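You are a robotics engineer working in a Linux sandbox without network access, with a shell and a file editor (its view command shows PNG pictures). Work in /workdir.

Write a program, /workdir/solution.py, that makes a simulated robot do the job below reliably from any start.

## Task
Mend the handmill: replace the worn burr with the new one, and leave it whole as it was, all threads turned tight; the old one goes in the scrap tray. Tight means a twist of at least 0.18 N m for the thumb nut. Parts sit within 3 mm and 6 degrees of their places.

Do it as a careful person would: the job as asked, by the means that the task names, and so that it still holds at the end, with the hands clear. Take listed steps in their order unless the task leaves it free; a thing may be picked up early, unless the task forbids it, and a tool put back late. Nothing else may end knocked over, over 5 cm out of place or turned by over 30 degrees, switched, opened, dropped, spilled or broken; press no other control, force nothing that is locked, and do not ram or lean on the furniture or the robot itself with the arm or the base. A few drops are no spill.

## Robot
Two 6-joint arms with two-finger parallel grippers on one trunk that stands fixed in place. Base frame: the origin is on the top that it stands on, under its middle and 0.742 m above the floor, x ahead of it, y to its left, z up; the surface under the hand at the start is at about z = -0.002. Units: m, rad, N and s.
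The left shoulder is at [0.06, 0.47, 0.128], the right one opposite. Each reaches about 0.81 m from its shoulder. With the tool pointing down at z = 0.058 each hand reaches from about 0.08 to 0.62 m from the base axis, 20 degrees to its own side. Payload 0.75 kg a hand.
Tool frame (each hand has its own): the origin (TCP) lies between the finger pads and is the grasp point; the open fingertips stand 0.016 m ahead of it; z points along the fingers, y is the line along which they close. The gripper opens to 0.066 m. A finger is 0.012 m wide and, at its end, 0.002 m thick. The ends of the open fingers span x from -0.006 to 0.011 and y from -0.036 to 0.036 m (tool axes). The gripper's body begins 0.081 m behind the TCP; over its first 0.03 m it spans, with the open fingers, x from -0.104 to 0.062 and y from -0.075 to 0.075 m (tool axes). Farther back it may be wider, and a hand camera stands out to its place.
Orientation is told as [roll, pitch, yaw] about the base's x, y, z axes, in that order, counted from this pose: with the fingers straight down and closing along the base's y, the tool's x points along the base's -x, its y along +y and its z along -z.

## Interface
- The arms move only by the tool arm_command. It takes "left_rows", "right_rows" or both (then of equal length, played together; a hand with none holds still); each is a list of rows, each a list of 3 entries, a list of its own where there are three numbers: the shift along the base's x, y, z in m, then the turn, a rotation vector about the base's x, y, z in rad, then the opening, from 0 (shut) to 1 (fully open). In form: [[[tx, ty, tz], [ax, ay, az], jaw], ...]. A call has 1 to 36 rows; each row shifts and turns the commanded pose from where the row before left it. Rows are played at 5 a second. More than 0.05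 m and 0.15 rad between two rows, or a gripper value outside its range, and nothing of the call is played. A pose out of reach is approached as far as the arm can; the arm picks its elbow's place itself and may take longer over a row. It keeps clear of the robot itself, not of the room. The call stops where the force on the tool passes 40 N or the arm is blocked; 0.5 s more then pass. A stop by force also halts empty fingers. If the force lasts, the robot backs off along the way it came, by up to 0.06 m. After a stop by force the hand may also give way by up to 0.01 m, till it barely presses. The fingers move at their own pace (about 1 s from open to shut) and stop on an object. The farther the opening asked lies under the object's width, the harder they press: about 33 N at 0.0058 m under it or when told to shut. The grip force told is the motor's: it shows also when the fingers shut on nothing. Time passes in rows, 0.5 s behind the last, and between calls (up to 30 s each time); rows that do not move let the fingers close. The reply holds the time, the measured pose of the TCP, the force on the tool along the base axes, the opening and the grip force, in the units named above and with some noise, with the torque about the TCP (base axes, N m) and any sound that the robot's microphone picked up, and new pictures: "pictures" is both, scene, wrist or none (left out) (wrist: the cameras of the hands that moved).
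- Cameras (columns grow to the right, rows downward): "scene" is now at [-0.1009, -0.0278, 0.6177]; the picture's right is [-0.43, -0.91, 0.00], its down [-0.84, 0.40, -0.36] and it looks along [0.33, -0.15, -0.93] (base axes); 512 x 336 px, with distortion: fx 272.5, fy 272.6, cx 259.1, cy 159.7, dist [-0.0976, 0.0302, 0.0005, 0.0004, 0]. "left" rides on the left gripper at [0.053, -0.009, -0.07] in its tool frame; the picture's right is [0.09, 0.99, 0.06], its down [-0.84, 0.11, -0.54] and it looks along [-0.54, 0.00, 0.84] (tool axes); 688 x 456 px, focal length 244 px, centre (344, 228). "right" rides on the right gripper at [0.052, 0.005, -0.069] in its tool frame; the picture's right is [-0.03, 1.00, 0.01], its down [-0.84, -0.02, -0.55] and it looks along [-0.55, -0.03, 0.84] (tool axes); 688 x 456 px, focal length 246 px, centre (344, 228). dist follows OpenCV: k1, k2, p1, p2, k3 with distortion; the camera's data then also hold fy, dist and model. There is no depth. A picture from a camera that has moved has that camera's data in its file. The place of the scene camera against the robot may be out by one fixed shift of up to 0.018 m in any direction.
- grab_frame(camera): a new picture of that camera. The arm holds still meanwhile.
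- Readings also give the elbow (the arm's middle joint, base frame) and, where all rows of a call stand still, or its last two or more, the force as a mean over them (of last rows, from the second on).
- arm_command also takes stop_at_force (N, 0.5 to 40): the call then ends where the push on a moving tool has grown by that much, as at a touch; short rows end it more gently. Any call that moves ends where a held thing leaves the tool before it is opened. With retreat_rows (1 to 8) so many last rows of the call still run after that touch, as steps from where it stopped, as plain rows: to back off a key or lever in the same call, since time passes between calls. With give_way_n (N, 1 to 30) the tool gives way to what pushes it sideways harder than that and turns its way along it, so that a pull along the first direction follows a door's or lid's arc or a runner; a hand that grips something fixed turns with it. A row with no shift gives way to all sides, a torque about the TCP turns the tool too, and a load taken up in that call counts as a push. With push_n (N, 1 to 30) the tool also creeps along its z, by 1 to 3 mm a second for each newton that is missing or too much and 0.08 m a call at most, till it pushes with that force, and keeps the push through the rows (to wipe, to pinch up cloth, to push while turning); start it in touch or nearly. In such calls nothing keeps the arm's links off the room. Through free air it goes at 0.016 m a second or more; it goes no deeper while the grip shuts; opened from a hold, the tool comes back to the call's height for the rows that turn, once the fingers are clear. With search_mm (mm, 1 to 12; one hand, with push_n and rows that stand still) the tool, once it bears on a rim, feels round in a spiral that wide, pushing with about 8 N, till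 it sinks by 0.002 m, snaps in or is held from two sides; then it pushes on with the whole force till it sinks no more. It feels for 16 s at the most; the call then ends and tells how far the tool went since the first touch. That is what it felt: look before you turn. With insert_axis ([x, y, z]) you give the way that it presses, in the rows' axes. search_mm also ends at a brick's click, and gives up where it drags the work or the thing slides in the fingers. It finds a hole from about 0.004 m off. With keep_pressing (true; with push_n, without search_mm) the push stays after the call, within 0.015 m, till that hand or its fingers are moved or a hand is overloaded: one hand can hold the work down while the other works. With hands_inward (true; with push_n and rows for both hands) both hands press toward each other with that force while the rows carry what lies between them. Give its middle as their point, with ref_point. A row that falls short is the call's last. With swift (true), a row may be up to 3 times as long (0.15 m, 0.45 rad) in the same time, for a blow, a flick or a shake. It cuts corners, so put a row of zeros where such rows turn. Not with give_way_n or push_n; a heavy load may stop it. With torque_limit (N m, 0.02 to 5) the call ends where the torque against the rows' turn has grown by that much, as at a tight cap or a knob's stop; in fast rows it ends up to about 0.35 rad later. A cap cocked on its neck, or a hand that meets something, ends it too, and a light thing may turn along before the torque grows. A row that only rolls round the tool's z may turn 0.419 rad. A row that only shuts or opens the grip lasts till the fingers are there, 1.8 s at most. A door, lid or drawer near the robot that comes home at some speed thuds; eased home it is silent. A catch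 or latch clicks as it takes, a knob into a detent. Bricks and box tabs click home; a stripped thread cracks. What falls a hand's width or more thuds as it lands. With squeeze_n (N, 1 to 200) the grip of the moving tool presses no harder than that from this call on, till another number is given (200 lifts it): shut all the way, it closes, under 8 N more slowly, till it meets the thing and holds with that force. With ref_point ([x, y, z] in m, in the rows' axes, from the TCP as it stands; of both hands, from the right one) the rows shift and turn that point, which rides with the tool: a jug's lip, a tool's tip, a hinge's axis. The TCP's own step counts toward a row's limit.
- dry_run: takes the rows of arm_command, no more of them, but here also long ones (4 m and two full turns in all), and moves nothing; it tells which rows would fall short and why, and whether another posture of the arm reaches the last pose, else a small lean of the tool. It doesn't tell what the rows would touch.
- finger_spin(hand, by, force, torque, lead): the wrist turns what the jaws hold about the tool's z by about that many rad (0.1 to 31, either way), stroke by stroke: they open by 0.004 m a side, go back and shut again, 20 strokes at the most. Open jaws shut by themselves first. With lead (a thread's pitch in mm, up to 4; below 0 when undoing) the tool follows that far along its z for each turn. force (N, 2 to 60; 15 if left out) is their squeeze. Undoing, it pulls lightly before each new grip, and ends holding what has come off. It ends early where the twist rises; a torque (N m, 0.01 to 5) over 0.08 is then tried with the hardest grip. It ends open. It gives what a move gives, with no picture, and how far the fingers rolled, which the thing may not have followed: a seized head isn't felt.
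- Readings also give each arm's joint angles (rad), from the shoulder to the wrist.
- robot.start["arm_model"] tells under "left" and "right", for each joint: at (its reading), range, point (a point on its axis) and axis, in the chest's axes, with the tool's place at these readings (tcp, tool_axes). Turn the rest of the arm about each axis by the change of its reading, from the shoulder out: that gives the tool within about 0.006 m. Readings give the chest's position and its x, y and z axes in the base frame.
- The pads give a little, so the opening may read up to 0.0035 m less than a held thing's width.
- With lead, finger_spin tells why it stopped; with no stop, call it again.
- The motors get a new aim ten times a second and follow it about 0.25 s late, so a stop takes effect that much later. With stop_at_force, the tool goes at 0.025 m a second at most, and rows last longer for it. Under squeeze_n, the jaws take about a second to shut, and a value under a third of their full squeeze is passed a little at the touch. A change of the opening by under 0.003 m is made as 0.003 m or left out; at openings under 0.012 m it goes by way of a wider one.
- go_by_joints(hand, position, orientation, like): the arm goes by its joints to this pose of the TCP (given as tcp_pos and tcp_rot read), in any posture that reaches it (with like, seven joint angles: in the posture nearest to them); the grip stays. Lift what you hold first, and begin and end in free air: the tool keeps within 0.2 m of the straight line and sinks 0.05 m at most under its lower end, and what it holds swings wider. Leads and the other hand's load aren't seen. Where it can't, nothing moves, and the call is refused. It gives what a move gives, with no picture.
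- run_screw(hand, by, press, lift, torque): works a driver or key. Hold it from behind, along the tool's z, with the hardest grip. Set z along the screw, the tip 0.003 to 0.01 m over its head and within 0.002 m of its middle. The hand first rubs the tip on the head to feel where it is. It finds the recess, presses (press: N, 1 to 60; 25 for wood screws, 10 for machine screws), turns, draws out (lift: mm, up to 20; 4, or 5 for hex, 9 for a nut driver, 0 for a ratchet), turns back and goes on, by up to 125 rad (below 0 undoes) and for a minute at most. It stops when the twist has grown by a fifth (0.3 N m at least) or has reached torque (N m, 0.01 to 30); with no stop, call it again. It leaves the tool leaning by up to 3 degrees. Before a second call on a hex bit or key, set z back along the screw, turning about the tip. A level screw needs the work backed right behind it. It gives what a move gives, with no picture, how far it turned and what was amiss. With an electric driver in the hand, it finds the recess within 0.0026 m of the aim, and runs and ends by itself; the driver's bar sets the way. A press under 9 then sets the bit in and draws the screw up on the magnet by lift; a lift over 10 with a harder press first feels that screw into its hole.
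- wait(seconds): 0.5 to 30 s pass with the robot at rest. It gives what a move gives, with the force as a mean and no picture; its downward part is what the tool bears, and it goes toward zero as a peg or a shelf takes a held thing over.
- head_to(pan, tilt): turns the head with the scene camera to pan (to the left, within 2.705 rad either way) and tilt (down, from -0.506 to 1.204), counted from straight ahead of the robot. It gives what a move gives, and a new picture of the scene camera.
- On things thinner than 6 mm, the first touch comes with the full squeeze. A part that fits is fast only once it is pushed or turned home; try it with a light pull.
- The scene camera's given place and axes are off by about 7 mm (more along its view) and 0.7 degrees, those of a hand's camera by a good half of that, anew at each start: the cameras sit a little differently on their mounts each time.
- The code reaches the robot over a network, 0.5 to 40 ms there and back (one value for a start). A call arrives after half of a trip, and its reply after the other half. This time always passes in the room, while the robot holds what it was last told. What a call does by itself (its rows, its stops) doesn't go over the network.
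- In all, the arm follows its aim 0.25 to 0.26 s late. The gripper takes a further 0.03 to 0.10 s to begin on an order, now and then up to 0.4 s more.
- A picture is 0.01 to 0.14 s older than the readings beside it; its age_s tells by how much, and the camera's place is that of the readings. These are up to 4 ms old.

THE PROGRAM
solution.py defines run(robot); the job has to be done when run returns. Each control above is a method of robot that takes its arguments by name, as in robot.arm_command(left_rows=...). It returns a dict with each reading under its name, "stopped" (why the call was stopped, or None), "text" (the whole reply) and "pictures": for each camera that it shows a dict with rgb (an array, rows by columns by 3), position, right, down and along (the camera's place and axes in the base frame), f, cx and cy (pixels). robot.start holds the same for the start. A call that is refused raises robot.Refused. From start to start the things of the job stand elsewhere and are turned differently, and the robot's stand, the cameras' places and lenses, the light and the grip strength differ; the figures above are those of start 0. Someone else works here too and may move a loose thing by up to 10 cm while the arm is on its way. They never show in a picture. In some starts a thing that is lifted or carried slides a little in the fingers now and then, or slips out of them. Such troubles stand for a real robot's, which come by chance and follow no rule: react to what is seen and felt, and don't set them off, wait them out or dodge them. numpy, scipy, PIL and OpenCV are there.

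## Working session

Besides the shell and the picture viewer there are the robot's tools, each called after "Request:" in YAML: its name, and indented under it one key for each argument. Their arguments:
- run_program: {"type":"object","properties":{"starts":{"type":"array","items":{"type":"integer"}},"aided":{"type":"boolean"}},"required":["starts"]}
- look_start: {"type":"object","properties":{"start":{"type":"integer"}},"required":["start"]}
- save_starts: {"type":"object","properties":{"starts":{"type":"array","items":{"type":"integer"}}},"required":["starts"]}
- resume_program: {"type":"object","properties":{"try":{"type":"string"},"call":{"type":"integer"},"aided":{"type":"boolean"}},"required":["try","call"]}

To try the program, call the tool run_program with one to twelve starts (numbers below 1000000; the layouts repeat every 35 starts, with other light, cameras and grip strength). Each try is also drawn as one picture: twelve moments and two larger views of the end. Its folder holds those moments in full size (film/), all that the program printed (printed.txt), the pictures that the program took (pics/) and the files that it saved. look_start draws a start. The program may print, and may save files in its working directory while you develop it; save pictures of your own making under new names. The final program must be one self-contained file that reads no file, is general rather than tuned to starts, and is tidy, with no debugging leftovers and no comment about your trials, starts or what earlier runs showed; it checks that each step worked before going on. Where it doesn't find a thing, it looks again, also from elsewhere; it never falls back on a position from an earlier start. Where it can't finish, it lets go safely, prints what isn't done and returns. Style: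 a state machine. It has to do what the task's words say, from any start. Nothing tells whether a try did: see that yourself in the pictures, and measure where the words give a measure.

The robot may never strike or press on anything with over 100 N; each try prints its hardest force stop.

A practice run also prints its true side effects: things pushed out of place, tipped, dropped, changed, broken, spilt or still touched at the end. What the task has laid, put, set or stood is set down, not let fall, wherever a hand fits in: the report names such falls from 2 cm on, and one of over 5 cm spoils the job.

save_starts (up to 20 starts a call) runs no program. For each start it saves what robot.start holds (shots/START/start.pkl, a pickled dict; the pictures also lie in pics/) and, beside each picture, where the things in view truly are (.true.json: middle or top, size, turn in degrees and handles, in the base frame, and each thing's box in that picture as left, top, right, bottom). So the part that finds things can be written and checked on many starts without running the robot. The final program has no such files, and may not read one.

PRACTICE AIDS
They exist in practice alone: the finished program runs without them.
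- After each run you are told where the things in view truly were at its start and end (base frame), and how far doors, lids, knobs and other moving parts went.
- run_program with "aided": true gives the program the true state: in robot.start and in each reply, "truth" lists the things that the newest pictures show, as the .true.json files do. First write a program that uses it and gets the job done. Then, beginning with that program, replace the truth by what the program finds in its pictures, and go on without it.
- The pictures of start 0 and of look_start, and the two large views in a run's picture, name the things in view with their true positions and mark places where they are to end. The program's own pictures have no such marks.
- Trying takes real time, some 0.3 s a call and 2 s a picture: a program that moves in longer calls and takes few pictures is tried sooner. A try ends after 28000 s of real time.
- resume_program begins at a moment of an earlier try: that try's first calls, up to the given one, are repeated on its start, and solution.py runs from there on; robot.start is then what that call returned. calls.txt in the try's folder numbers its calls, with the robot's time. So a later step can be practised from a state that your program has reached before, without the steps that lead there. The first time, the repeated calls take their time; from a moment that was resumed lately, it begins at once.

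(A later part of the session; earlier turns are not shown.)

```bash
cd /workdir && ls && wc -l src/*.py mend.py
```

```text
__pycache__
build.sh
crop.py
dev
ed.py
mend.py
o.py
pics
pr.py
r.sh
runs
shots
solution.py
src
start0
t.sh
tr.py
truth_all.txt
v.py
   265 src/a_geom.py
   119 src/b_parts.py
   256 src/c_view.py
   305 src/d_arm.py
   592 src/e_bench.py
   551 src/f_job.py
  2088 mend.py
  4176 total
```

```bash
cd /workdir && cat src/d_arm.py
```

```text
# ---------------------------------------------------------------------------- the arms

class Link:
    """The robot, and its newest readings."""

    def __init__(self, robot):
        self.robot, self.readings = robot, robot.start

    def call(self, control, **arguments):
        try:
            reply = getattr(self.robot, control)(**arguments)
        except self.robot.Refused as refusal:
            raise Trouble(f"the robot refused {control}: {refusal}") from refusal
        if "left_tcp_pos" in reply:
            self.readings = reply
        return reply

    def picture(self, camera):
        return self.call("grab_frame", camera=camera)["pictures"][camera]


class Chain:
    """The six joints of an arm."""

    JOINTS = [0, 1, 3, 4, 5, 6]

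    def __init__(self, start, side):
        model = start["arm_model"][side]
        chest = frame(squared_up(start["chest axes"]), start["chest position"])
        self.at, self.limits, points, axes = (np.array(model[key], float)[self.JOINTS]
                                              for key in ("at", "range", "point", "axis"))
        self.points = apply(chest, points)
        self.axes = axes / norm(axes, axis=1, keepdims=True) @ chest[:3, :3].T
        self.tool = chest @ frame(squared_up(model["tool_axes"]), model["tcp"])
        self.limits += [0.07, -0.07]
        self.limits[2, 0], self.limits[3], self.limits[4, 0] = 0.45, (-1.6, 1.6), 0.25

    def forward(self, q):
        """The tool's pose, and how it turns and shifts with each joint."""
        pose, axes, points = np.eye(4), [], []
        for axis, point, angle in zip(self.axes, self.points, q - self.at):
            axes.append(pose[:3, :3] @ axis)
            points.append(apply(pose, point))
            swing = cv2.Rodrigues(axis * angle)[0]
            pose = pose @ frame(swing, point - swing @ point)
        pose = pose @ self.tool
        return pose, np.hstack([axes, np.cross(axes, pose[:3, 3] - points)]).T

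    def bearing(self, point):
        return np.arctan2(point[1] - self.points[0, 1], point[0] - self.points[0, 0])

    def solve(self, pose, near=None):
        """Joint angles that give the pose, whatever their limits, or None."""
        if near is None:
            bearing = self.bearing(apply(pose, [0, 0, -0.2]))
            roll, sense = wrap(bearing - np.arctan2(-pose[0, 1], pose[1, 1])), self.axes[0, 2]
            near = [sense * bearing, 0.2, 1.6, 0, 1.2, sense * roll]
        q = np.array(near, float)
        for _ in range(25):
            reached, slopes = self.forward(q)
            miss = offset(pose, reached)
            if norm(miss) < 2e-5:
                return q
            step = np.linalg.solve(slopes.T @ slopes + 1e-6 * np.eye(6), slopes.T @ miss)
            q += step / max(1, 2 * abs(step).max())
        return None

    def slack(self, q):
        return np.minimum(q - self.limits[:, 0], self.limits[:, 1] - q).min()

    def allows(self, q, slack=0.0):
        return q is not None and self.slack(q) > slack

    def error_modes(self, q):
        """Ways in which the tool may lie off its reading: stand, joint zeros and sag."""
        pose, slopes = self.forward(q)
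        lever = pose[:3, 3] - self.points[1]
        return np.hstack([0.005 * np.hstack([np.eye(3), np.cross(np.eye(3), lever)]).T,
                          0.003 * np.eye(6)[:, 3:], 0.03 * slopes, 0.03 * slopes[:, 1:5] * slopes[5, 1:5]])


Stance = namedtuple("Stance", "side load q modes")
Sighting = namedtuple("Sighting", "stance reading mount eye noise")


class Calibration:
    """The mill's pose and size and the errors of the arms' readings, learnt together from
    every sighting of the mill by Gaussian process regression."""

    MILL_SPREAD = np.array([0.03, 0.03, 0.03, 0.15, 0.05])
    LOCAL_SPREAD = np.array([0.003] * 3 + [0.0007] * 3)

    def __init__(self):
        self.start_at(frame())

    def start_at(self, mill):
        self.mill, self.unit = mill, MM
        self.sightings, self.weights, self.change = [], [], np.zeros(5)

    def likeness(self, a, b):
        if a.side != b.side:
            return np.zeros((6, 6))
        near = np.exp(-2 * norm(a.q - b.q) ** 2) * (1 if a.load is b.load else 0.3)
        return a.modes @ b.modes.T + np.diag(near * self.LOCAL_SPREAD ** 2)

    def error(self, stance):
        return sum((self.likeness(stance, seen.stance) @ weight
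                    for seen, weight in zip(self.sightings, self.weights)), np.zeros(6))

    def add(self, arm, eye, weight):
        """Takes in that the arm's camera was found at a pose in the mill's frame."""
        noise = np.linalg.inv(weight / 2 + np.eye(6)) + np.diag([0.001 ** 2] * 3 + [0.0002 ** 2] * 3)
        self.sightings = self.sightings[:40] + self.sightings[40:][-40:]
        self.sightings.append(Sighting(arm.stance(arm.joints()), arm.reading(), arm.camera,
                                       frame(eye[:3, :3], eye[:3, 3] / self.unit), noise))
        joint = np.block([[self.likeness(a.stance, b.stance) + (a is b) * a.noise
                           for b in self.sightings] for a in self.sightings])
        for _ in range(2):
            errors, levers = map(np.concatenate, zip(*map(self.shown_error, self.sightings)))
            spread = levers * self.MILL_SPREAD
            weights = np.linalg.solve(joint + spread @ spread.T, errors - levers @ self.change)
            change = -self.MILL_SPREAD * (spread.T @ weights)
            x, y, z, yaw, growth = change - self.change
            self.mill, self.unit = moved(self.mill, np.array([0, 0, yaw, x, y, z])), self.unit * np.exp(growth)
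            self.weights, self.change = weights.reshape(-1, 6), change

    def shown_error(self, seen):
        """The error of the reading that a sighting shows, and how it hangs on the mill's
        place, heading and size."""
        eye = self.mill @ frame(seen.eye[:3, :3], seen.eye[:3, 3] * self.unit)
        tool = eye @ inverse(seen.mount)
        return offset(tool, seen.reading), np.c_[
            np.eye(6)[:, 3:], np.r_[0, 0, 1, np.cross([0, 0, 1], (tool - self.mill)[:3, 3])],
            np.r_[0, 0, 0, (eye - self.mill)[:3, 3]]]


class Arm:
    """One arm. Its joints are soft and stick, so each is aimed a little beyond its goal: by the
    friction's play in the way it has to go, and by a bias that is learnt from where it ends."""

    FULL_GAP = 0.066
    PLAY = np.array([0.004, 0.009, 0.004, 0.0015, 0.0015, 0.002])

    def __init__(self, link, side, calibration):
        self.link, self.side, self.calibration = link, side, calibration
        self.chain = Chain(link.robot.start, side)
        self.aim = self.reading()
        self.bias = np.array([0, -0.008, -0.01, 0, 0.004, 0])
        self.jaw = 1.0
        self.load = None
        self.camera = None
        self.place_camera(link.robot.start["pictures"][side])

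    def tells(self, what):
        return np.array(self.link.readings[f"{self.side}_{what}"], float)

    def reading(self):
        return frame(Rotation.from_euler("xyz", self.tells("tcp_rot")).as_matrix() @ DOWN,
                     self.tells("tcp_pos"))

    def gap(self):
        return float(self.tells("finger_gap"))

    def twist(self):
        """The torque with which the tool turns what it holds about its z."""
        return -self.tells("moment") @ self.reading()[:3, 2]

    def borne(self):
        """Whether the tool is pushed up by more than the joints' friction could feign."""
        return self.tells("ft_force")[2] > 12

    def held_down(self):
        return self.tells("ft_force")[2] < -10

    def joints(self):
        told = self.tells("joint angles")[Chain.JOINTS]
        fine = self.chain.solve(self.reading(), told)
        return told if fine is None else fine

    def stance(self, q):
        return Stance(self.side, self.load, q, self.chain.error_modes(q))

    def pose(self):
        """Where the tool truly is."""
        return moved(self.reading(), self.calibration.error(self.stance(self.joints())))

    def posture(self, pose, near=None):
        """Joint readings at which the tool truly is at the pose, or None."""
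        q = self.chain.solve(pose) if near is None else near
        for _ in range(3):
            if q is not None:
                q = self.chain.solve(moved(pose, -self.calibration.error(self.stance(q))), q)
        return q if self.chain.allows(q) else None

    def place_camera(self, picture):
        """Finds the camera's pose on the tool from the open fingers in its picture."""
        view = View(picture, inverse(self.reading()) @ camera_pose(picture))
        aside = span(0.016, MM)
        poses = variations(frame(), view.pose, 0, 0, 0, aside, aside, span(0.03, 2 * MM))
        fit = view.fit(Body(placed(FingerEdges(self.FULL_GAP))), frame(), view.pose,
                       [0.007] * 3 + [0.008] * 3, poses, tries=5)
        if fit.quality > 0.7:
            self.camera = inverse(fit.pose) @ view.pose

    def send(self, poses, swing=0.148, **options):
        """Plays tool poses as rows that turn by swing at most. True if a stop that was asked for ended them."""
        aims = []
        for start, end in zip([self.aim] + poses, poses):
            whole = offset(end, start)
            count = int(max(norm(whole[:3]) / swing, norm(whole[3:]) / 0.04)) + 1
            aims += [moved(start, whole * (row + 1) / count) for row in range(count)]
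        for first in range(0, len(aims), 36):
            batch = aims[first:first + 36]
            steps = [offset(end, start) for start, end in zip([self.aim] + batch, batch)]
            rows = [[step[3:].tolist(), step[:3].tolist(), float(self.jaw)] for step in steps]
            reply = self.link.call("arm_command", **{f"{self.side}_rows": rows}, **options)
            why = reply["stopped"] or ("out of reach" if "out of reach" in reply["text"] else "")
            self.aim = self.reading() if why else batch[-1]
            if self.load and ("left the tool" in why or self.gap() < 0.1 * MM * self.load.hold.width):
                raise Slipped(f"the {self.load.name} slipped out of the fingers")
            if why and "asked" not in why:
                raise Hindered(f"the {self.side} arm was held up: {why}")
            if why:
                return True
        return False

    def drive(self, path, learn=True):
        """Leads the joints along a path."""
        ways = np.clip((path[-1] - self.joints()) / 0.0015, -1, 1)
        aims = np.array(path) + self.bias + self.PLAY * ways
        self.send([self.chain.forward(q)[0] for q in aims])
        if learn and not self.borne():
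            miss = np.clip(path[-1] - self.joints(), -0.03, 0.03)
            self.bias = np.clip(self.bias + miss * np.clip(abs(miss) / 0.01, 0.3, 0.8), -0.07, 0.07)

    def glide(self, goal, step=0.006, learn=True):
        """Moves the tool in a straight line, by about step m a row."""
        start, q = self.reading(), self.joints()
        last = self.posture(goal, q)
        if last is None:
            raise Hindered(f"the {self.side} arm cannot reach there")
        whole = offset(self.chain.forward(last)[0], start)
        count = int(max(norm(whole[3:]) / step, norm(whole[:3]) / 0.06)) + 2
        path = [self.chain.solve(moved(start, whole * share), q + share * (last - q))
                for share in np.arange(1, count + 1) / count]
        self.drive([q for q in path if q is not None], learn)

    def settle(self, goal, within=1.2 * MM, height=1.7 * MM):
        """Glides until the tool, or the foot of what it holds, is that near to its goal."""
        point = self.load.pose if self.load else frame()
        for _ in range(7):
            self.glide(goal)
            miss = offset(goal @ point, self.pose() @ point)
            if self.borne() or norm(miss[3:] / [within, within, height]) < 1 and norm(miss[:3]) < 0.015:
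                return

    def touch_down(self, start, reach=0.06):
        """Lowers the tool in small steps from a pose until something holds it back, and eases off."""
        self.settle(start, height=2.5 * MM)
        for depth in np.arange(0.005, reach, 0.0025):
            self.glide(shift(z=-depth) @ start, 0.003, learn=False)
            if self.borne() or self.pose()[2, 3] > start[2, 3] - depth + 0.005:
                return self.glide(self.pose(), learn=False)
        raise Trouble(f"the {self.side} hand feels nothing under it")

    def pull(self):
        """Pulls up, a little more each time, until what the fingers grip either follows or clearly holds
        the hand back. True if it follows; else the hand goes down again."""
        low = self.pose()
        for rise in 0.011, 0.016, 0.021:
            self.glide(shift(z=rise) @ low, learn=False)
            if self.pose()[2, 3] > low[2, 3] + 0.007:
                return True
            if self.held_down():
                break
        self.glide(low, learn=False)
        return False

    def wiggle(self, goal):
        """Presses the load toward a goal of the tool, circling and twisting less and less."""
        foot, q = goal @ self.load.pose, self.joints()
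        path = [self.posture(moved(foot, share * np.array([0, 0, 0.06 * np.sin(0.7 * row), 0.004 * np.cos(row),
                                                           0.004 * np.sin(row), 0])) @ inverse(self.load.pose), q)
                for row, share in enumerate(np.linspace(1, 0, 20))]
        self.drive([q for q in path if q is not None], learn=False)

    def open(self, gap=FULL_GAP):
        self.jaw, self.load = min(gap / self.FULL_GAP, 1.0), None
        self.send([self.aim] * 2)

    def shut(self):
        self.jaw = 0.0
        self.send([self.aim] * 2)

    def roll(self, angle):
        self.send([self.aim @ turn(z=angle / 2), self.aim @ turn(z=angle)], swing=0.405)

    def screw(self, axis, angle, rise=0.0, step=0.145, **options):
        """Turns the tool about the z of a pose, and rises along it."""
        axis = inverse(self.pose()) @ axis
        shares = np.linspace(0, 1, int(abs(angle) / step) + 2)[1:]
        return self.send([self.aim @ axis @ shift(z=rise * share) @ turn(z=angle * share) @ inverse(axis)
                          for share in shares], **options)
```

```bash
cd /workdir && sed -n 1,420p src/f_job.py
```

```text
# ---------------------------------------------------------------------------- the job

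ASPECTS = ((0, 0.3, 0.25), (0.6, 0.25, 0.21), (-0.6, 0.25, 0.21), (0, 0.7, 0.2), (0, 0.05, 0.2))
TIGHT = 0.18
CRANK_LEAD, CRANK_DROOP = 0.03, 0.11
PITCH = 1.15 * MM / (2 * np.pi)
NUDGES = MM * np.array([(0, 0), (0, 0), (1.8, 0), (-1.8, 0), (0, 1.8), (0, -1.8),
                        (2.5, 2.5), (-2.5, -2.5), (2.5, -2.5), (-2.5, 2.5)])


class Job:
    """The state machine. Each state does one step, checks it, and returns the next state."""

    def __init__(self, robot):
        self.bench = bench = Bench(robot)
        self.pilots = {side: Pilot(bench, arm) for side, arm in bench.arms.items()}
        upper = [bench.nut, bench.crank, bench.hopper, bench.runner]
        self.moves = ([(part, ON_TABLE) for part in upper] + [(bench.worn, IN_TRAY)]
                      + [(part, ON_MILL) for part in [bench.new] + upper[::-1]])
        self.part, self.goal = bench.new, None
        self.grip = None
        self.troubles = self.approaches = self.inspections = 0
        self.mended = False

    @property
    def pilot(self):
        return self.pilots[self.part.side]

    @property
    def arm(self):
        return self.pilot.arm

    def run(self):
        state = self.survey
        while state:
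            try:
                state = state()
            except Trouble as trouble:
                print(f"Trouble: {trouble}.")
                self.troubles += 1
                if isinstance(trouble, Slipped):
                    self.bench.note_lost(self.part)
                    self.arm.load = None
                elif isinstance(trouble, Hindered) and state in (self.approach, self.take):
                    self.pilot.shunned.append(self.at_grip())
                state = self.recover if self.troubles < len(NUDGES) - 1 else self.give_up

    # States

    def survey(self):
        """Finds the mill, the tray and the new burr, and measures both arms against the mill."""
        bench = self.bench
        view = bench.spot_mill()
        spotted = bench.calibration.mill
        bench.map_table(view, spotted)
        for side in ("left", "right"):
            self.take_turn()
            pilot, seen = self.pilots[side], 0
            for aspect in ASPECTS:
                pilot.face_mill(*aspect)
                seen += bench.first_look(pilot.arm)
            if seen < 3:
                raise Trouble(f"the {side} camera does not make out the mill")
        bench.map_table(view, spotted)
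        self.take_turn()
        bench.map_table(bench.scene(), bench.calibration.mill)
        self.locate()
        bench.table.seen &= ~bench.table.near(bench.new.pose, 0.04)
        return self.choose

    def choose(self):
        """Turns to the next move."""
        if not self.moves:
            return self.inspect
        self.part, self.goal = self.moves[0]
        self.troubles = self.approaches = 0
        self.take_turn(self.part.home)
        return self.seek if self.part is self.bench.crank and self.over_spindle() else self.approach

    def seek(self):
        """Looks for a part that may have moved: first on the mill, if it was there last."""
        bench, part, views = self.bench, self.part, []
        for aspect in ASPECTS[:3] if self.over_spindle(0.2) and (self.height() > 60 or self.troubles > 1) else ():
            self.take_turn(part.home)
            self.pilot.face_mill(*aspect)
            views.append(self.look())
            if bench.find_on_spindle(part, views[-1]):
                if part is bench.crank:
                    bench.runner.pose = turn(z=heading(part.pose))
                return self.approach
        self.locate(bench.find_lodged(part, views) if views else NO_FIT)
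        if part.place == LODGED and bench.crank.place == ON_MILL:
            later = self.moves[2:] if self.goal == ON_TABLE else [(bench.crank, ON_MILL), (part, ON_MILL)]
            self.moves = [(bench.crank, ON_TABLE), (part, ON_TABLE), *later]
            return self.choose
        return self.approach

    def approach(self):
        """Brings the open fingers over the part and sees that it is still there."""
        bench, part = self.bench, self.part
        self.approaches += 1
        if self.approaches > 14:
            return self.give_up
        self.choose_grip()
        self.arm.open(part.hold.opening)
        self.pilot.travel(self.at_grip(self.hover()))
        view = self.look()
        if not (bench.measure(part, view, 0.008) or part.place == ON_TABLE and bench.measure(part, view, 0.024)):
            if not part.landmark:
                bench.note_lost(part)
            raise Trouble(f"the {part.name} is not where it was")
        if (part is bench.new or part is bench.nut and part.missed) and part.place == ON_TABLE and not part.tipped:
            pose = bench.turned_over(part, view)
            if pose is not None:
                part.pose, part.tipped = pose, np.pi
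                return self.approach
        return self.take

    def take(self):
        """Closes the fingers on the part."""
        bench, arm, part = self.bench, self.arm, self.part
        arm.settle(self.at_grip(self.hover() - 0.012), 2 * MM, 4 * MM)
        arm.glide(self.at_grip(0.008))
        if not bench.measure(part, self.look()):
            raise Trouble(f"the {part.name} is not between the fingers")
        if part is bench.nut and part.place == ON_MILL:
            return {ON_MILL: self.screw_down, SLACK: self.slacken, ON_TABLE: self.unscrew}[self.goal]
        if part.hold.tips[2] < 0 and part.place != ON_MILL:
            arm.touch_down(self.at_grip(0.009))
        else:
            arm.settle(self.at_grip())
        self.squeeze()
        self.hold()
        return self.align if part is bench.crank and bench.nut.place == ON_MILL else self.lift

    def unscrew(self):
        """Undoes the nut stroke by stroke, until it follows a light pull."""
        bench, arm, nut = self.bench, self.arm, self.part
        angle = self.stroke(undoing=True)[1]
        for count in range(int(90 / angle)):
            self.regrip_nut(look=count % 3 == 2)
            arm.screw(bench.calibration.mill, angle, angle * PITCH)
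            nut.pose = shift(z=angle * PITCH) @ nut.pose
            if arm.pull():
                bench.note(nut, ON_MILL, arm.pose() @ inverse(self.grip))
                self.hold()
                return self.lift
            arm.open(nut.hold.opening)
            arm.roll(angle)
        raise Trouble("the thumb nut does not come off")

    def lift(self):
        """Draws the part straight up, off the spindle if it is on it; with a turn if the arm's reach needs one."""
        arm, rise, lag = self.arm, 0.04, 0.03
        if self.over_spindle():
            rise = (SPINDLE_TOP + 20 - self.height()) * self.bench.unit
            lag = 0.008 + 0.15 * rise
        goals = [moved(self.bench.pose(self.part), np.array([0, 0, yaw, 0, 0, rise])) @ inverse(self.part.pose)
                 for yaw in (0, 0.2, -0.2)]
        goal = min(goals, key=lambda goal: arm.posture(goal, arm.joints()) is None)
        arm.glide(goal, learn=False)
        if arm.pose()[2, 3] > goal[2, 3] - lag or not arm.held_down():
            arm.settle(goal, 6 * MM, 6 * MM)
        if arm.pose()[2, 3] < goal[2, 3] - lag:
            arm.glide(arm.pose(), learn=False)
            raise Trouble(f"the {self.part.name} does not come up")
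        self.see_load()
        if self.part.astray or self.goal == ON_TABLE:
            return self.park
        return self.scrap if self.goal == IN_TRAY else self.mount

    def park(self):
        """Sets the part down on a bare place of the table, more upright if it had tipped over."""
        view = self.bench.scene()
        view.blockers = self.bench.solids()
        self.set_down(self.pilot.plan_parking(self.part, TableMap(view, self.bench.level)))
        return self.release

    def scrap(self):
        """Sets the worn burr down in the middle of the tray."""
        middle = shift(*self.locate_tray()[:2, 3], self.bench.level + 0.004)
        tools = [middle @ way @ inverse(self.part.pose) for way in circle(24)]
        self.set_down(self.pilot.easiest(tools) @ self.part.pose)
        return self.release

    def mount(self):
        """Threads the part on the spindle and feels it down to its seat."""
        bench, arm, part = self.bench, self.arm, self.part
        way = self.pilot.seating(part, inverse(part.pose), bench.columns())[1]
        if part is bench.nut:
            way = turn(z=heading(self.stroke(undoing=False)[0] @ part.pose))
        if part is bench.crank:
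            way = turn(z=wrap(self.shaft_heading(), np.pi / 2))

        def tool(height, nudge=(0, 0)):
            return shift(*nudge) @ bench.on_spindle(height) @ way @ inverse(part.pose)

        self.pilot.travel(tool(SPINDLE_TOP + 20))
        for gate in part.gates:
            for nudge in NUDGES:
                arm.settle(tool(gate + 10), 1.5 * MM, 3 * MM)
                self.see_load()
                arm.settle(tool(gate + 4, nudge), 0.8 * MM, 3 * MM)
                if part is bench.nut:
                    arm.glide(tool(gate - 7, NUDGES[self.troubles]), 0.003, learn=False)
                    return self.start_thread
                arm.glide(tool(gate - 12, nudge), 0.003, learn=False)
                if self.height() > gate - 5:
                    arm.wiggle(tool(gate - 12, nudge))
                if self.height() < gate - 4.5:
                    break
                arm.glide(shift(z=0.008) @ arm.pose(), learn=False)
            else:
                raise Trouble(f"the {part.name} does not go on")
        if self.height() > part.seat + 1.5:
            arm.wiggle(tool(part.seat - 5))
        return self.align if part is bench.crank else self.release

    def align(self):
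        """Turns the crank to point the way it did, less what the nut will drag it along. It first goes
        past that, so that the runner comes along in spite of the play between them."""
        for lead in CRANK_LEAD * np.array([-1, -1, 1, 1, 1]):
            askew = heading(inverse(self.bench.calibration.mill) @ self.bench.pose(self.part)) - lead
            if abs(askew) > 0.01:
                self.arm.screw(self.bench.calibration.mill, -askew, step=0.05)
        return self.release if self.bench.nut.place == ON_MILL else self.ease

    def ease(self):
        """Lowers the crank's heavy end until its hub wedges on the shaft, lest it topple when let go."""
        def see_it_sit():
            self.see_load()
            if self.height() > self.part.seat + 4:
                raise Trouble("the crank does not sit on the shaft")

        see_it_sit()
        shoulder = self.bench.pose(self.part) @ shift(x=11.7 * self.bench.unit)
        tool, gap = inverse(shoulder) @ self.arm.pose(), (shoulder - self.bench.on_spindle(self.part.seat))[2, 3]
        for share in 0.25, 0.5, 0.75, 1:
            self.arm.glide(shift(z=-share * gap) @ shoulder @ turn(y=share * (CRANK_DROOP + shoulder[2, 0])) @ tool)
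        see_it_sit()
        return self.release

    def start_thread(self):
        """Gives the nut its first turn, and pulls lightly to feel that the thread has taken."""
        arm, angle = self.arm, self.stroke(undoing=False)[1]
        arm.screw(self.bench.calibration.mill, -angle, -angle * PITCH, torque_limit=0.2)
        height = self.height()
        if arm.pull():
            raise Trouble("the thumb nut has not caught its thread")
        arm.open(self.part.hold.opening)
        self.bench.note(self.part, ON_MILL, self.bench.on_spindle(height))
        arm.roll(-angle)
        return self.screw_down

    def screw_down(self):
        """Runs the nut down stroke by stroke until it bears on the crank."""
        arm, nut = self.arm, self.part
        self.grip, angle = self.stroke(undoing=False)
        for count in range(int(90 / angle)):
            self.regrip_nut(look=count % 3 == 0)
            start = arm.joints()[5]
            bears = arm.screw(self.bench.calibration.mill, -angle, -angle * PITCH, torque_limit=0.1)
            turned = start - arm.joints()[5]
            nut.pose = shift(z=-turned * PITCH) @ nut.pose
            arm.open(nut.hold.opening)
            arm.roll(-turned)
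            if bears and self.height() < nut.seat + 3:
                return self.tighten
        raise Trouble("the thumb nut does not come to bear")

    def tighten(self):
        """Turns the nut on in small steps until its twist is well over what is asked."""
        def twist():
            self.arm.screw(self.bench.calibration.mill, -0.025)
            return self.arm.twist()

        friction = np.median([twist() for _ in range(7)])
        self.regrip_nut(look=True)
        twists, most = [0, 0], 0
        while most < 1.75 * TIGHT and len(twists) < 38:
            twists.append(twist() - friction)
            most = max(most, np.mean(twists[-3:]))
        if most < 1.35 * TIGHT:
            raise Trouble("the thumb nut is not tight yet")
        print(f"The thumb nut took a twist of {most:.2f} N m.")
        return self.release

    def slacken(self):
        """Backs the nut off by a quarter turn, which frees the crank."""
        self.regrip_nut(look=False)
        self.arm.screw(self.bench.calibration.mill, np.pi / 2, np.pi / 2 * PITCH)
        self.goal = ON_MILL
        return self.release

    def release(self):
        """Lets go of the part and lifts the fingers over it."""
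        arm, part = self.arm, self.part
        arm.glide(arm.pose(), learn=False)
        self.bench.note(part, LOST if part.astray else self.goal, self.bench.pose(part))
        if part.astray:
            self.back_off()
            return self.seek
        arm.open(part.hold.opening)
        arm.glide(shift(z=self.hover()) @ arm.pose())
        return self.check

    def check(self):
        """Sees that the part stays where it belongs."""
        bench, part = self.bench, self.part
        if not bench.measure(part, self.look(), 0.008):
            bench.note_lost(part)
            raise Trouble(f"the {part.name} did not stay where it was put")
        if part.place == ON_MILL and not self.seated(part):
            raise Trouble(f"the {part.name} is not on its seat")
        if part.place == IN_TRAY and apart(self.locate_tray(), part.pose) > 0.028:
            raise Trouble(f"the {part.name} is not in the scrap tray")
        self.moves.pop(0)
        return self.choose

    def inspect(self):
        """Looks the whole mill over. If the crank has turned along with the nut, it is set right again."""
        nut, crank = self.bench.nut, self.bench.crank
        self.part = crank
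        self.seek()
        self.inspections += 1
        self.mended = crank.place == ON_MILL and self.seated(crank)
        if self.mended and abs(heading(crank.pose)) < 0.05 or self.inspections == 3:
            return self.finish
        self.moves = [(nut, SLACK), (crank, ON_MILL), (nut, ON_MILL)]
        return self.choose

    def recover(self):
        """Gets the hand clear and takes the move up again, every third time with a fresh grip."""
        if self.goal is None:
            return self.survey
        if self.arm.load:
            if self.troubles % 3 == 0:
                self.distrust_grip()
            return self.lift
        self.back_off()
        if not self.moves:
            return self.inspect
        return self.seek if self.part.place == LOST else self.approach

    def give_up(self):
        """Sets down what the hand holds, and lets go."""
        self.goal = ON_TABLE
        with suppress(Trouble):
            if self.arm.load:
                self.lift()
                self.park()
                self.release()
        with suppress(Trouble):
            if self.arm.load:
                self.arm.touch_down(self.arm.pose(), 0.3)
        if self.arm.load:
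            self.bench.note(self.part, ON_MILL if self.over_spindle() else ON_TABLE, self.bench.pose(self.part))
        with suppress(Trouble):
            self.back_off()
        return self.finish

    def finish(self):
        """Draws both hands back and tells how things stand."""
        for pilot in self.pilots.values():
            with suppress(Trouble):
                pilot.rest()
        for part, goal in self.moves:
            print(f"Not done: putting the {part.name} {goal}; it is {part.place}.")
        if not self.moves:
            print("The handmill is mended." if self.mended else "Not done: making the crank point the way it did.")

    # Steps that the states share

    def take_turn(self, side=None):
        """Gives the part to the hand on that side, and draws back any other."""
        self.part.side = side or self.part.side
        for pilot in self.pilots.values():
            if pilot.arm.side != side:
                pilot.rest()

    def choose_grip(self):
        """The usual grip if that will do; else any, of either hand, that can set the part down anew."""
        part = self.part
        if part is self.bench.nut and part.place == ON_MILL:
            self.grip = self.stroke(undoing=self.goal != ON_MILL)[0]
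            return
        others = [replace(part.holds[0], tilts=span(0.75, 0.15))] if part.place == ON_MILL else part.holds[1:]
        choices = ([(part.home, part.holds[:1])] * (not part.tipped)
                   + [(side, others) for side in sorted(self.pilots, key=lambda side: side != part.home)])
        best = Plan(np.inf, None, None, None)
        for side, holds in choices:
            if best.strain > 100:
                plans = [self.pilots[side].plan_grip(part, hold) for hold in holds]
                best = min(best, *plans, key=lambda plan: plan.strain)
        if best.grip is None:
            if part.place != ON_MILL:
                self.bench.note_lost(part)
            raise Trouble(f"there is no way to grip the {part.name}")
        self.grip, part.hold = best.grip, best.hold
        self.take_turn(best.side)

    def back_off(self):
        self.arm.open(self.part.hold.opening)
        with suppress(Trouble):
            self.arm.glide(self.arm.pose() @ shift(z=-0.03), learn=False)

    def look(self):
        """A view from the hand, set right by the mill unless the refitted hopper covers that."""
        bench = self.bench
        view = bench.hand_view(self.arm)
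        if self.over_spindle() and (bench.hopper.landmark or bench.hopper.place != ON_MILL):
            bench.sight_mill(self.arm, view, bench.calibration.mill)
        return view

    def guesses(self):
        """Places to look for the part: where it was, what has changed or resembles it, and round the mill."""
        bench, part = self.bench, self.part
        if self.goal:
            yield from [bench.middle(part)[:2]] * (not self.over_spindle(0.07))
            self.take_turn()
```

```bash
cd /workdir && sed -n 420,560p src/f_job.py
```

```text
            self.take_turn()
            view = bench.scene()
            view.blockers = bench.solids(part)
            yield from islice(TableMap(view, bench.level + 0.01).changes(bench.table), 3)
        for head in HEAD_POSES[:1] if self.goal else HEAD_POSES:
            self.take_turn()
            for fit in bench.candidates(part, bench.scene(head), (0.2, 0), (0.24, 0.42))[:2]:
                yield fit.pose[:2, 3]
        for way in circle(5):
            yield apply(bench.calibration.mill @ way, [0, 0.12, 0])[:2]
        yield from np.array([(0.1, 0.27), (0.28, 0.3), (0.1, -0.27), (0.33, -0.3)])

    def locate(self, best=NO_FIT):
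        """Looks for the part on the table, with the hand that is nearer to each place, until it is sure."""
        bench, part, guesses = self.bench, self.part, self.guesses()
        while best.quality < SURE + 0.1 and (guess := next(guesses, None)) is not None:
            self.take_turn(min(self.pilots, key=lambda side: norm(self.pilots[side].chain.points[0, :2] - guess)
                               - 0.1 * (side == part.home)))
            with suppress(Trouble):
                self.pilot.face_table(*guess)
                best = ranked([best, bench.find_on_table(part, bench.hand_view(self.arm), guess)])[0]
        if best.quality < SURE - 0.05:
            raise Trouble(f"the {part.name} is not to be seen")
        bench.note_found(part, best.pose)

    def locate_tray(self):
        """Looks at the tray from the hand: where it was last, else where the scene camera finds it."""
        bench = self.bench
        for head in (None, *HEAD_POSES):
            if bench.find_tray(bench.scene(head)) if head else bench.tray is not None:
                self.pilot.face_table(*bench.tray[:2, 3])
                if bench.find_tray(bench.hand_view(self.arm)):
                    return bench.tray
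        raise Trouble("the scrap tray is not to be seen")

    def hover(self):
        """The rise from the grip that takes the fingertips well over the part."""
        pose = self.bench.pose(self.part)
        tips = apply(pose @ self.grip, FINGERTIPS)
        return 0.02 + max(top - tips[2] for x, y, radius, top in self.bench.footprint(self.part, pose)
                          if norm(tips[:2] - [x, y]) < radius + 0.025)

    def at_grip(self, rise=0.0):
        """The tool's pose so far over its grip: straight over it, or drawn back if the part is astray."""
        pose = self.bench.pose(self.part)
        tool = pose @ self.grip
        if self.part.astray:
            return tool @ shift(z=-rise)
        return frame((upright(pose) @ self.grip)[:3, :3], tool[:3, 3] + [0, 0, rise])

    def height(self):
        """The height of the part's foot, in the mill's mm."""
        return (self.bench.pose(self.part)[2, 3] - self.bench.level) / self.bench.unit

    def over_spindle(self, within=0.025):
        return apart(self.bench.pose(self.part), self.bench.calibration.mill) < within

    def seated(self, part):
        bench = self.bench
        askew = wrap(heading(part.pose), 2 * np.pi / part.ways) if part in (bench.new, bench.crank) else 0
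        clamped = part is bench.crank and bench.nut.place == ON_MILL
        off, droop = (3.6 * MM, 0.17) if part is bench.crank else (2.8 * MM, 0.07)
        return abs(askew) < 0.085 and (clamped or norm(part.pose[:3, 3]) < off and lean(part.pose) < droop)

    def squeeze(self):
        self.arm.shut()
        slack = self.part.hold.width * self.bench.unit - self.arm.gap()
        if not -1.5 * MM < slack < 4.5 * MM or self.arm.gap() < 0.3 * MM:
            raise Trouble(f"the fingers missed the {self.part.name}")

    def hold(self):
        """Notes the part as held, in the middle between the pads."""
        part = self.part
        self.bench.note(part, IN_HAND, self.bench.pose(part))
        part.pose = shift(y=-(part.pose @ self.grip)[1, 3]) @ part.pose
        part.landmark, self.arm.load = False, part

    def see_load(self):
        """Measures how the part sits in the fingers, and sees that it has not slid far."""
        part, view = self.part, self.look()
        seen = any(self.bench.measure(part, view, reach) for reach in (0.005, 0.015, 0.045))
        slide = offset(part.pose @ self.grip @ shift(*FINGERTIPS), shift(*FINGERTIPS))
        if abs(slide[1]) > 0.4 or norm(slide[3:]) > 9 * MM or not (seen or part.astray):
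            self.distrust_grip()
            raise Trouble(f"the {part.name} has slid in the fingers")

    def distrust_grip(self):
        """Counts the hold as no longer the usual one, so that the part is set down and gripped anew."""
        self.part.hold, self.grip = replace(self.part.hold), inverse(self.part.pose)

    def set_down(self, pose):
        """Lowers the part at a pose until what is under it, or under the fingertips, holds the hand back."""
        def over(rise):
            tool = pose @ inverse(self.part.pose)
            return shift(z=rise + max(self.bench.level - apply(tool, FINGERTIPS)[2], 0)) @ tool

        self.pilot.travel(over(0.03))
        self.see_load()
        self.arm.touch_down(over(0.01))

    def shaft_heading(self):
        """How the runner is turned. After trouble it is measured anew, past the hub of the crank in the hand."""
        bench = self.bench
        if self.troubles:
            with suppress(Hindered):
                self.pilot.travel(bench.on_spindle(SPINDLE_TOP + 20) @ shift(x=0.02) @ inverse(bench.crank.pose))
                bench.measure(bench.runner, self.look())
        return heading(bench.runner.pose)

    def stroke(self, undoing):
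        """The grip on the nut from which the wrist has the longest free turn, and that turn."""
        bench, pilot = self.bench, self.pilot
        seat, columns = bench.on_spindle(bench.nut.seat), bench.columns(bench.nut, bench.crank)
        angles = pilot.chain.bearing(seat[:3, 3]) - heading(seat) + span(2.8, 0.1)
        grips = [pilot.grip(bench.nut.hold, turn(z=angle)) for angle in angles]
        barred = [-1, *np.flatnonzero([pilot.strain(seat @ grip, columns) == np.inf for grip in grips]), len(grips)]
        first, last = max(zip(np.add(barred, 1), np.subtract(barred[1:], 1)), key=lambda run: run[1] - run[0])
        if last - first < 10:
            raise Trouble("there is no room to turn the thumb nut")
        return grips[first if undoing else last], angles[last] - angles[first]

    def regrip_nut(self, look):
        nut = self.part
        if look:
            self.bench.measure(nut, self.look())
        nut.pose = shift(z=np.clip(nut.pose[2, 3], 0, (SPINDLE_TOP - nut.seat) * self.bench.unit))
        self.arm.settle(self.at_grip())
        self.squeeze()


def run(robot):
    Job(robot).run()
```

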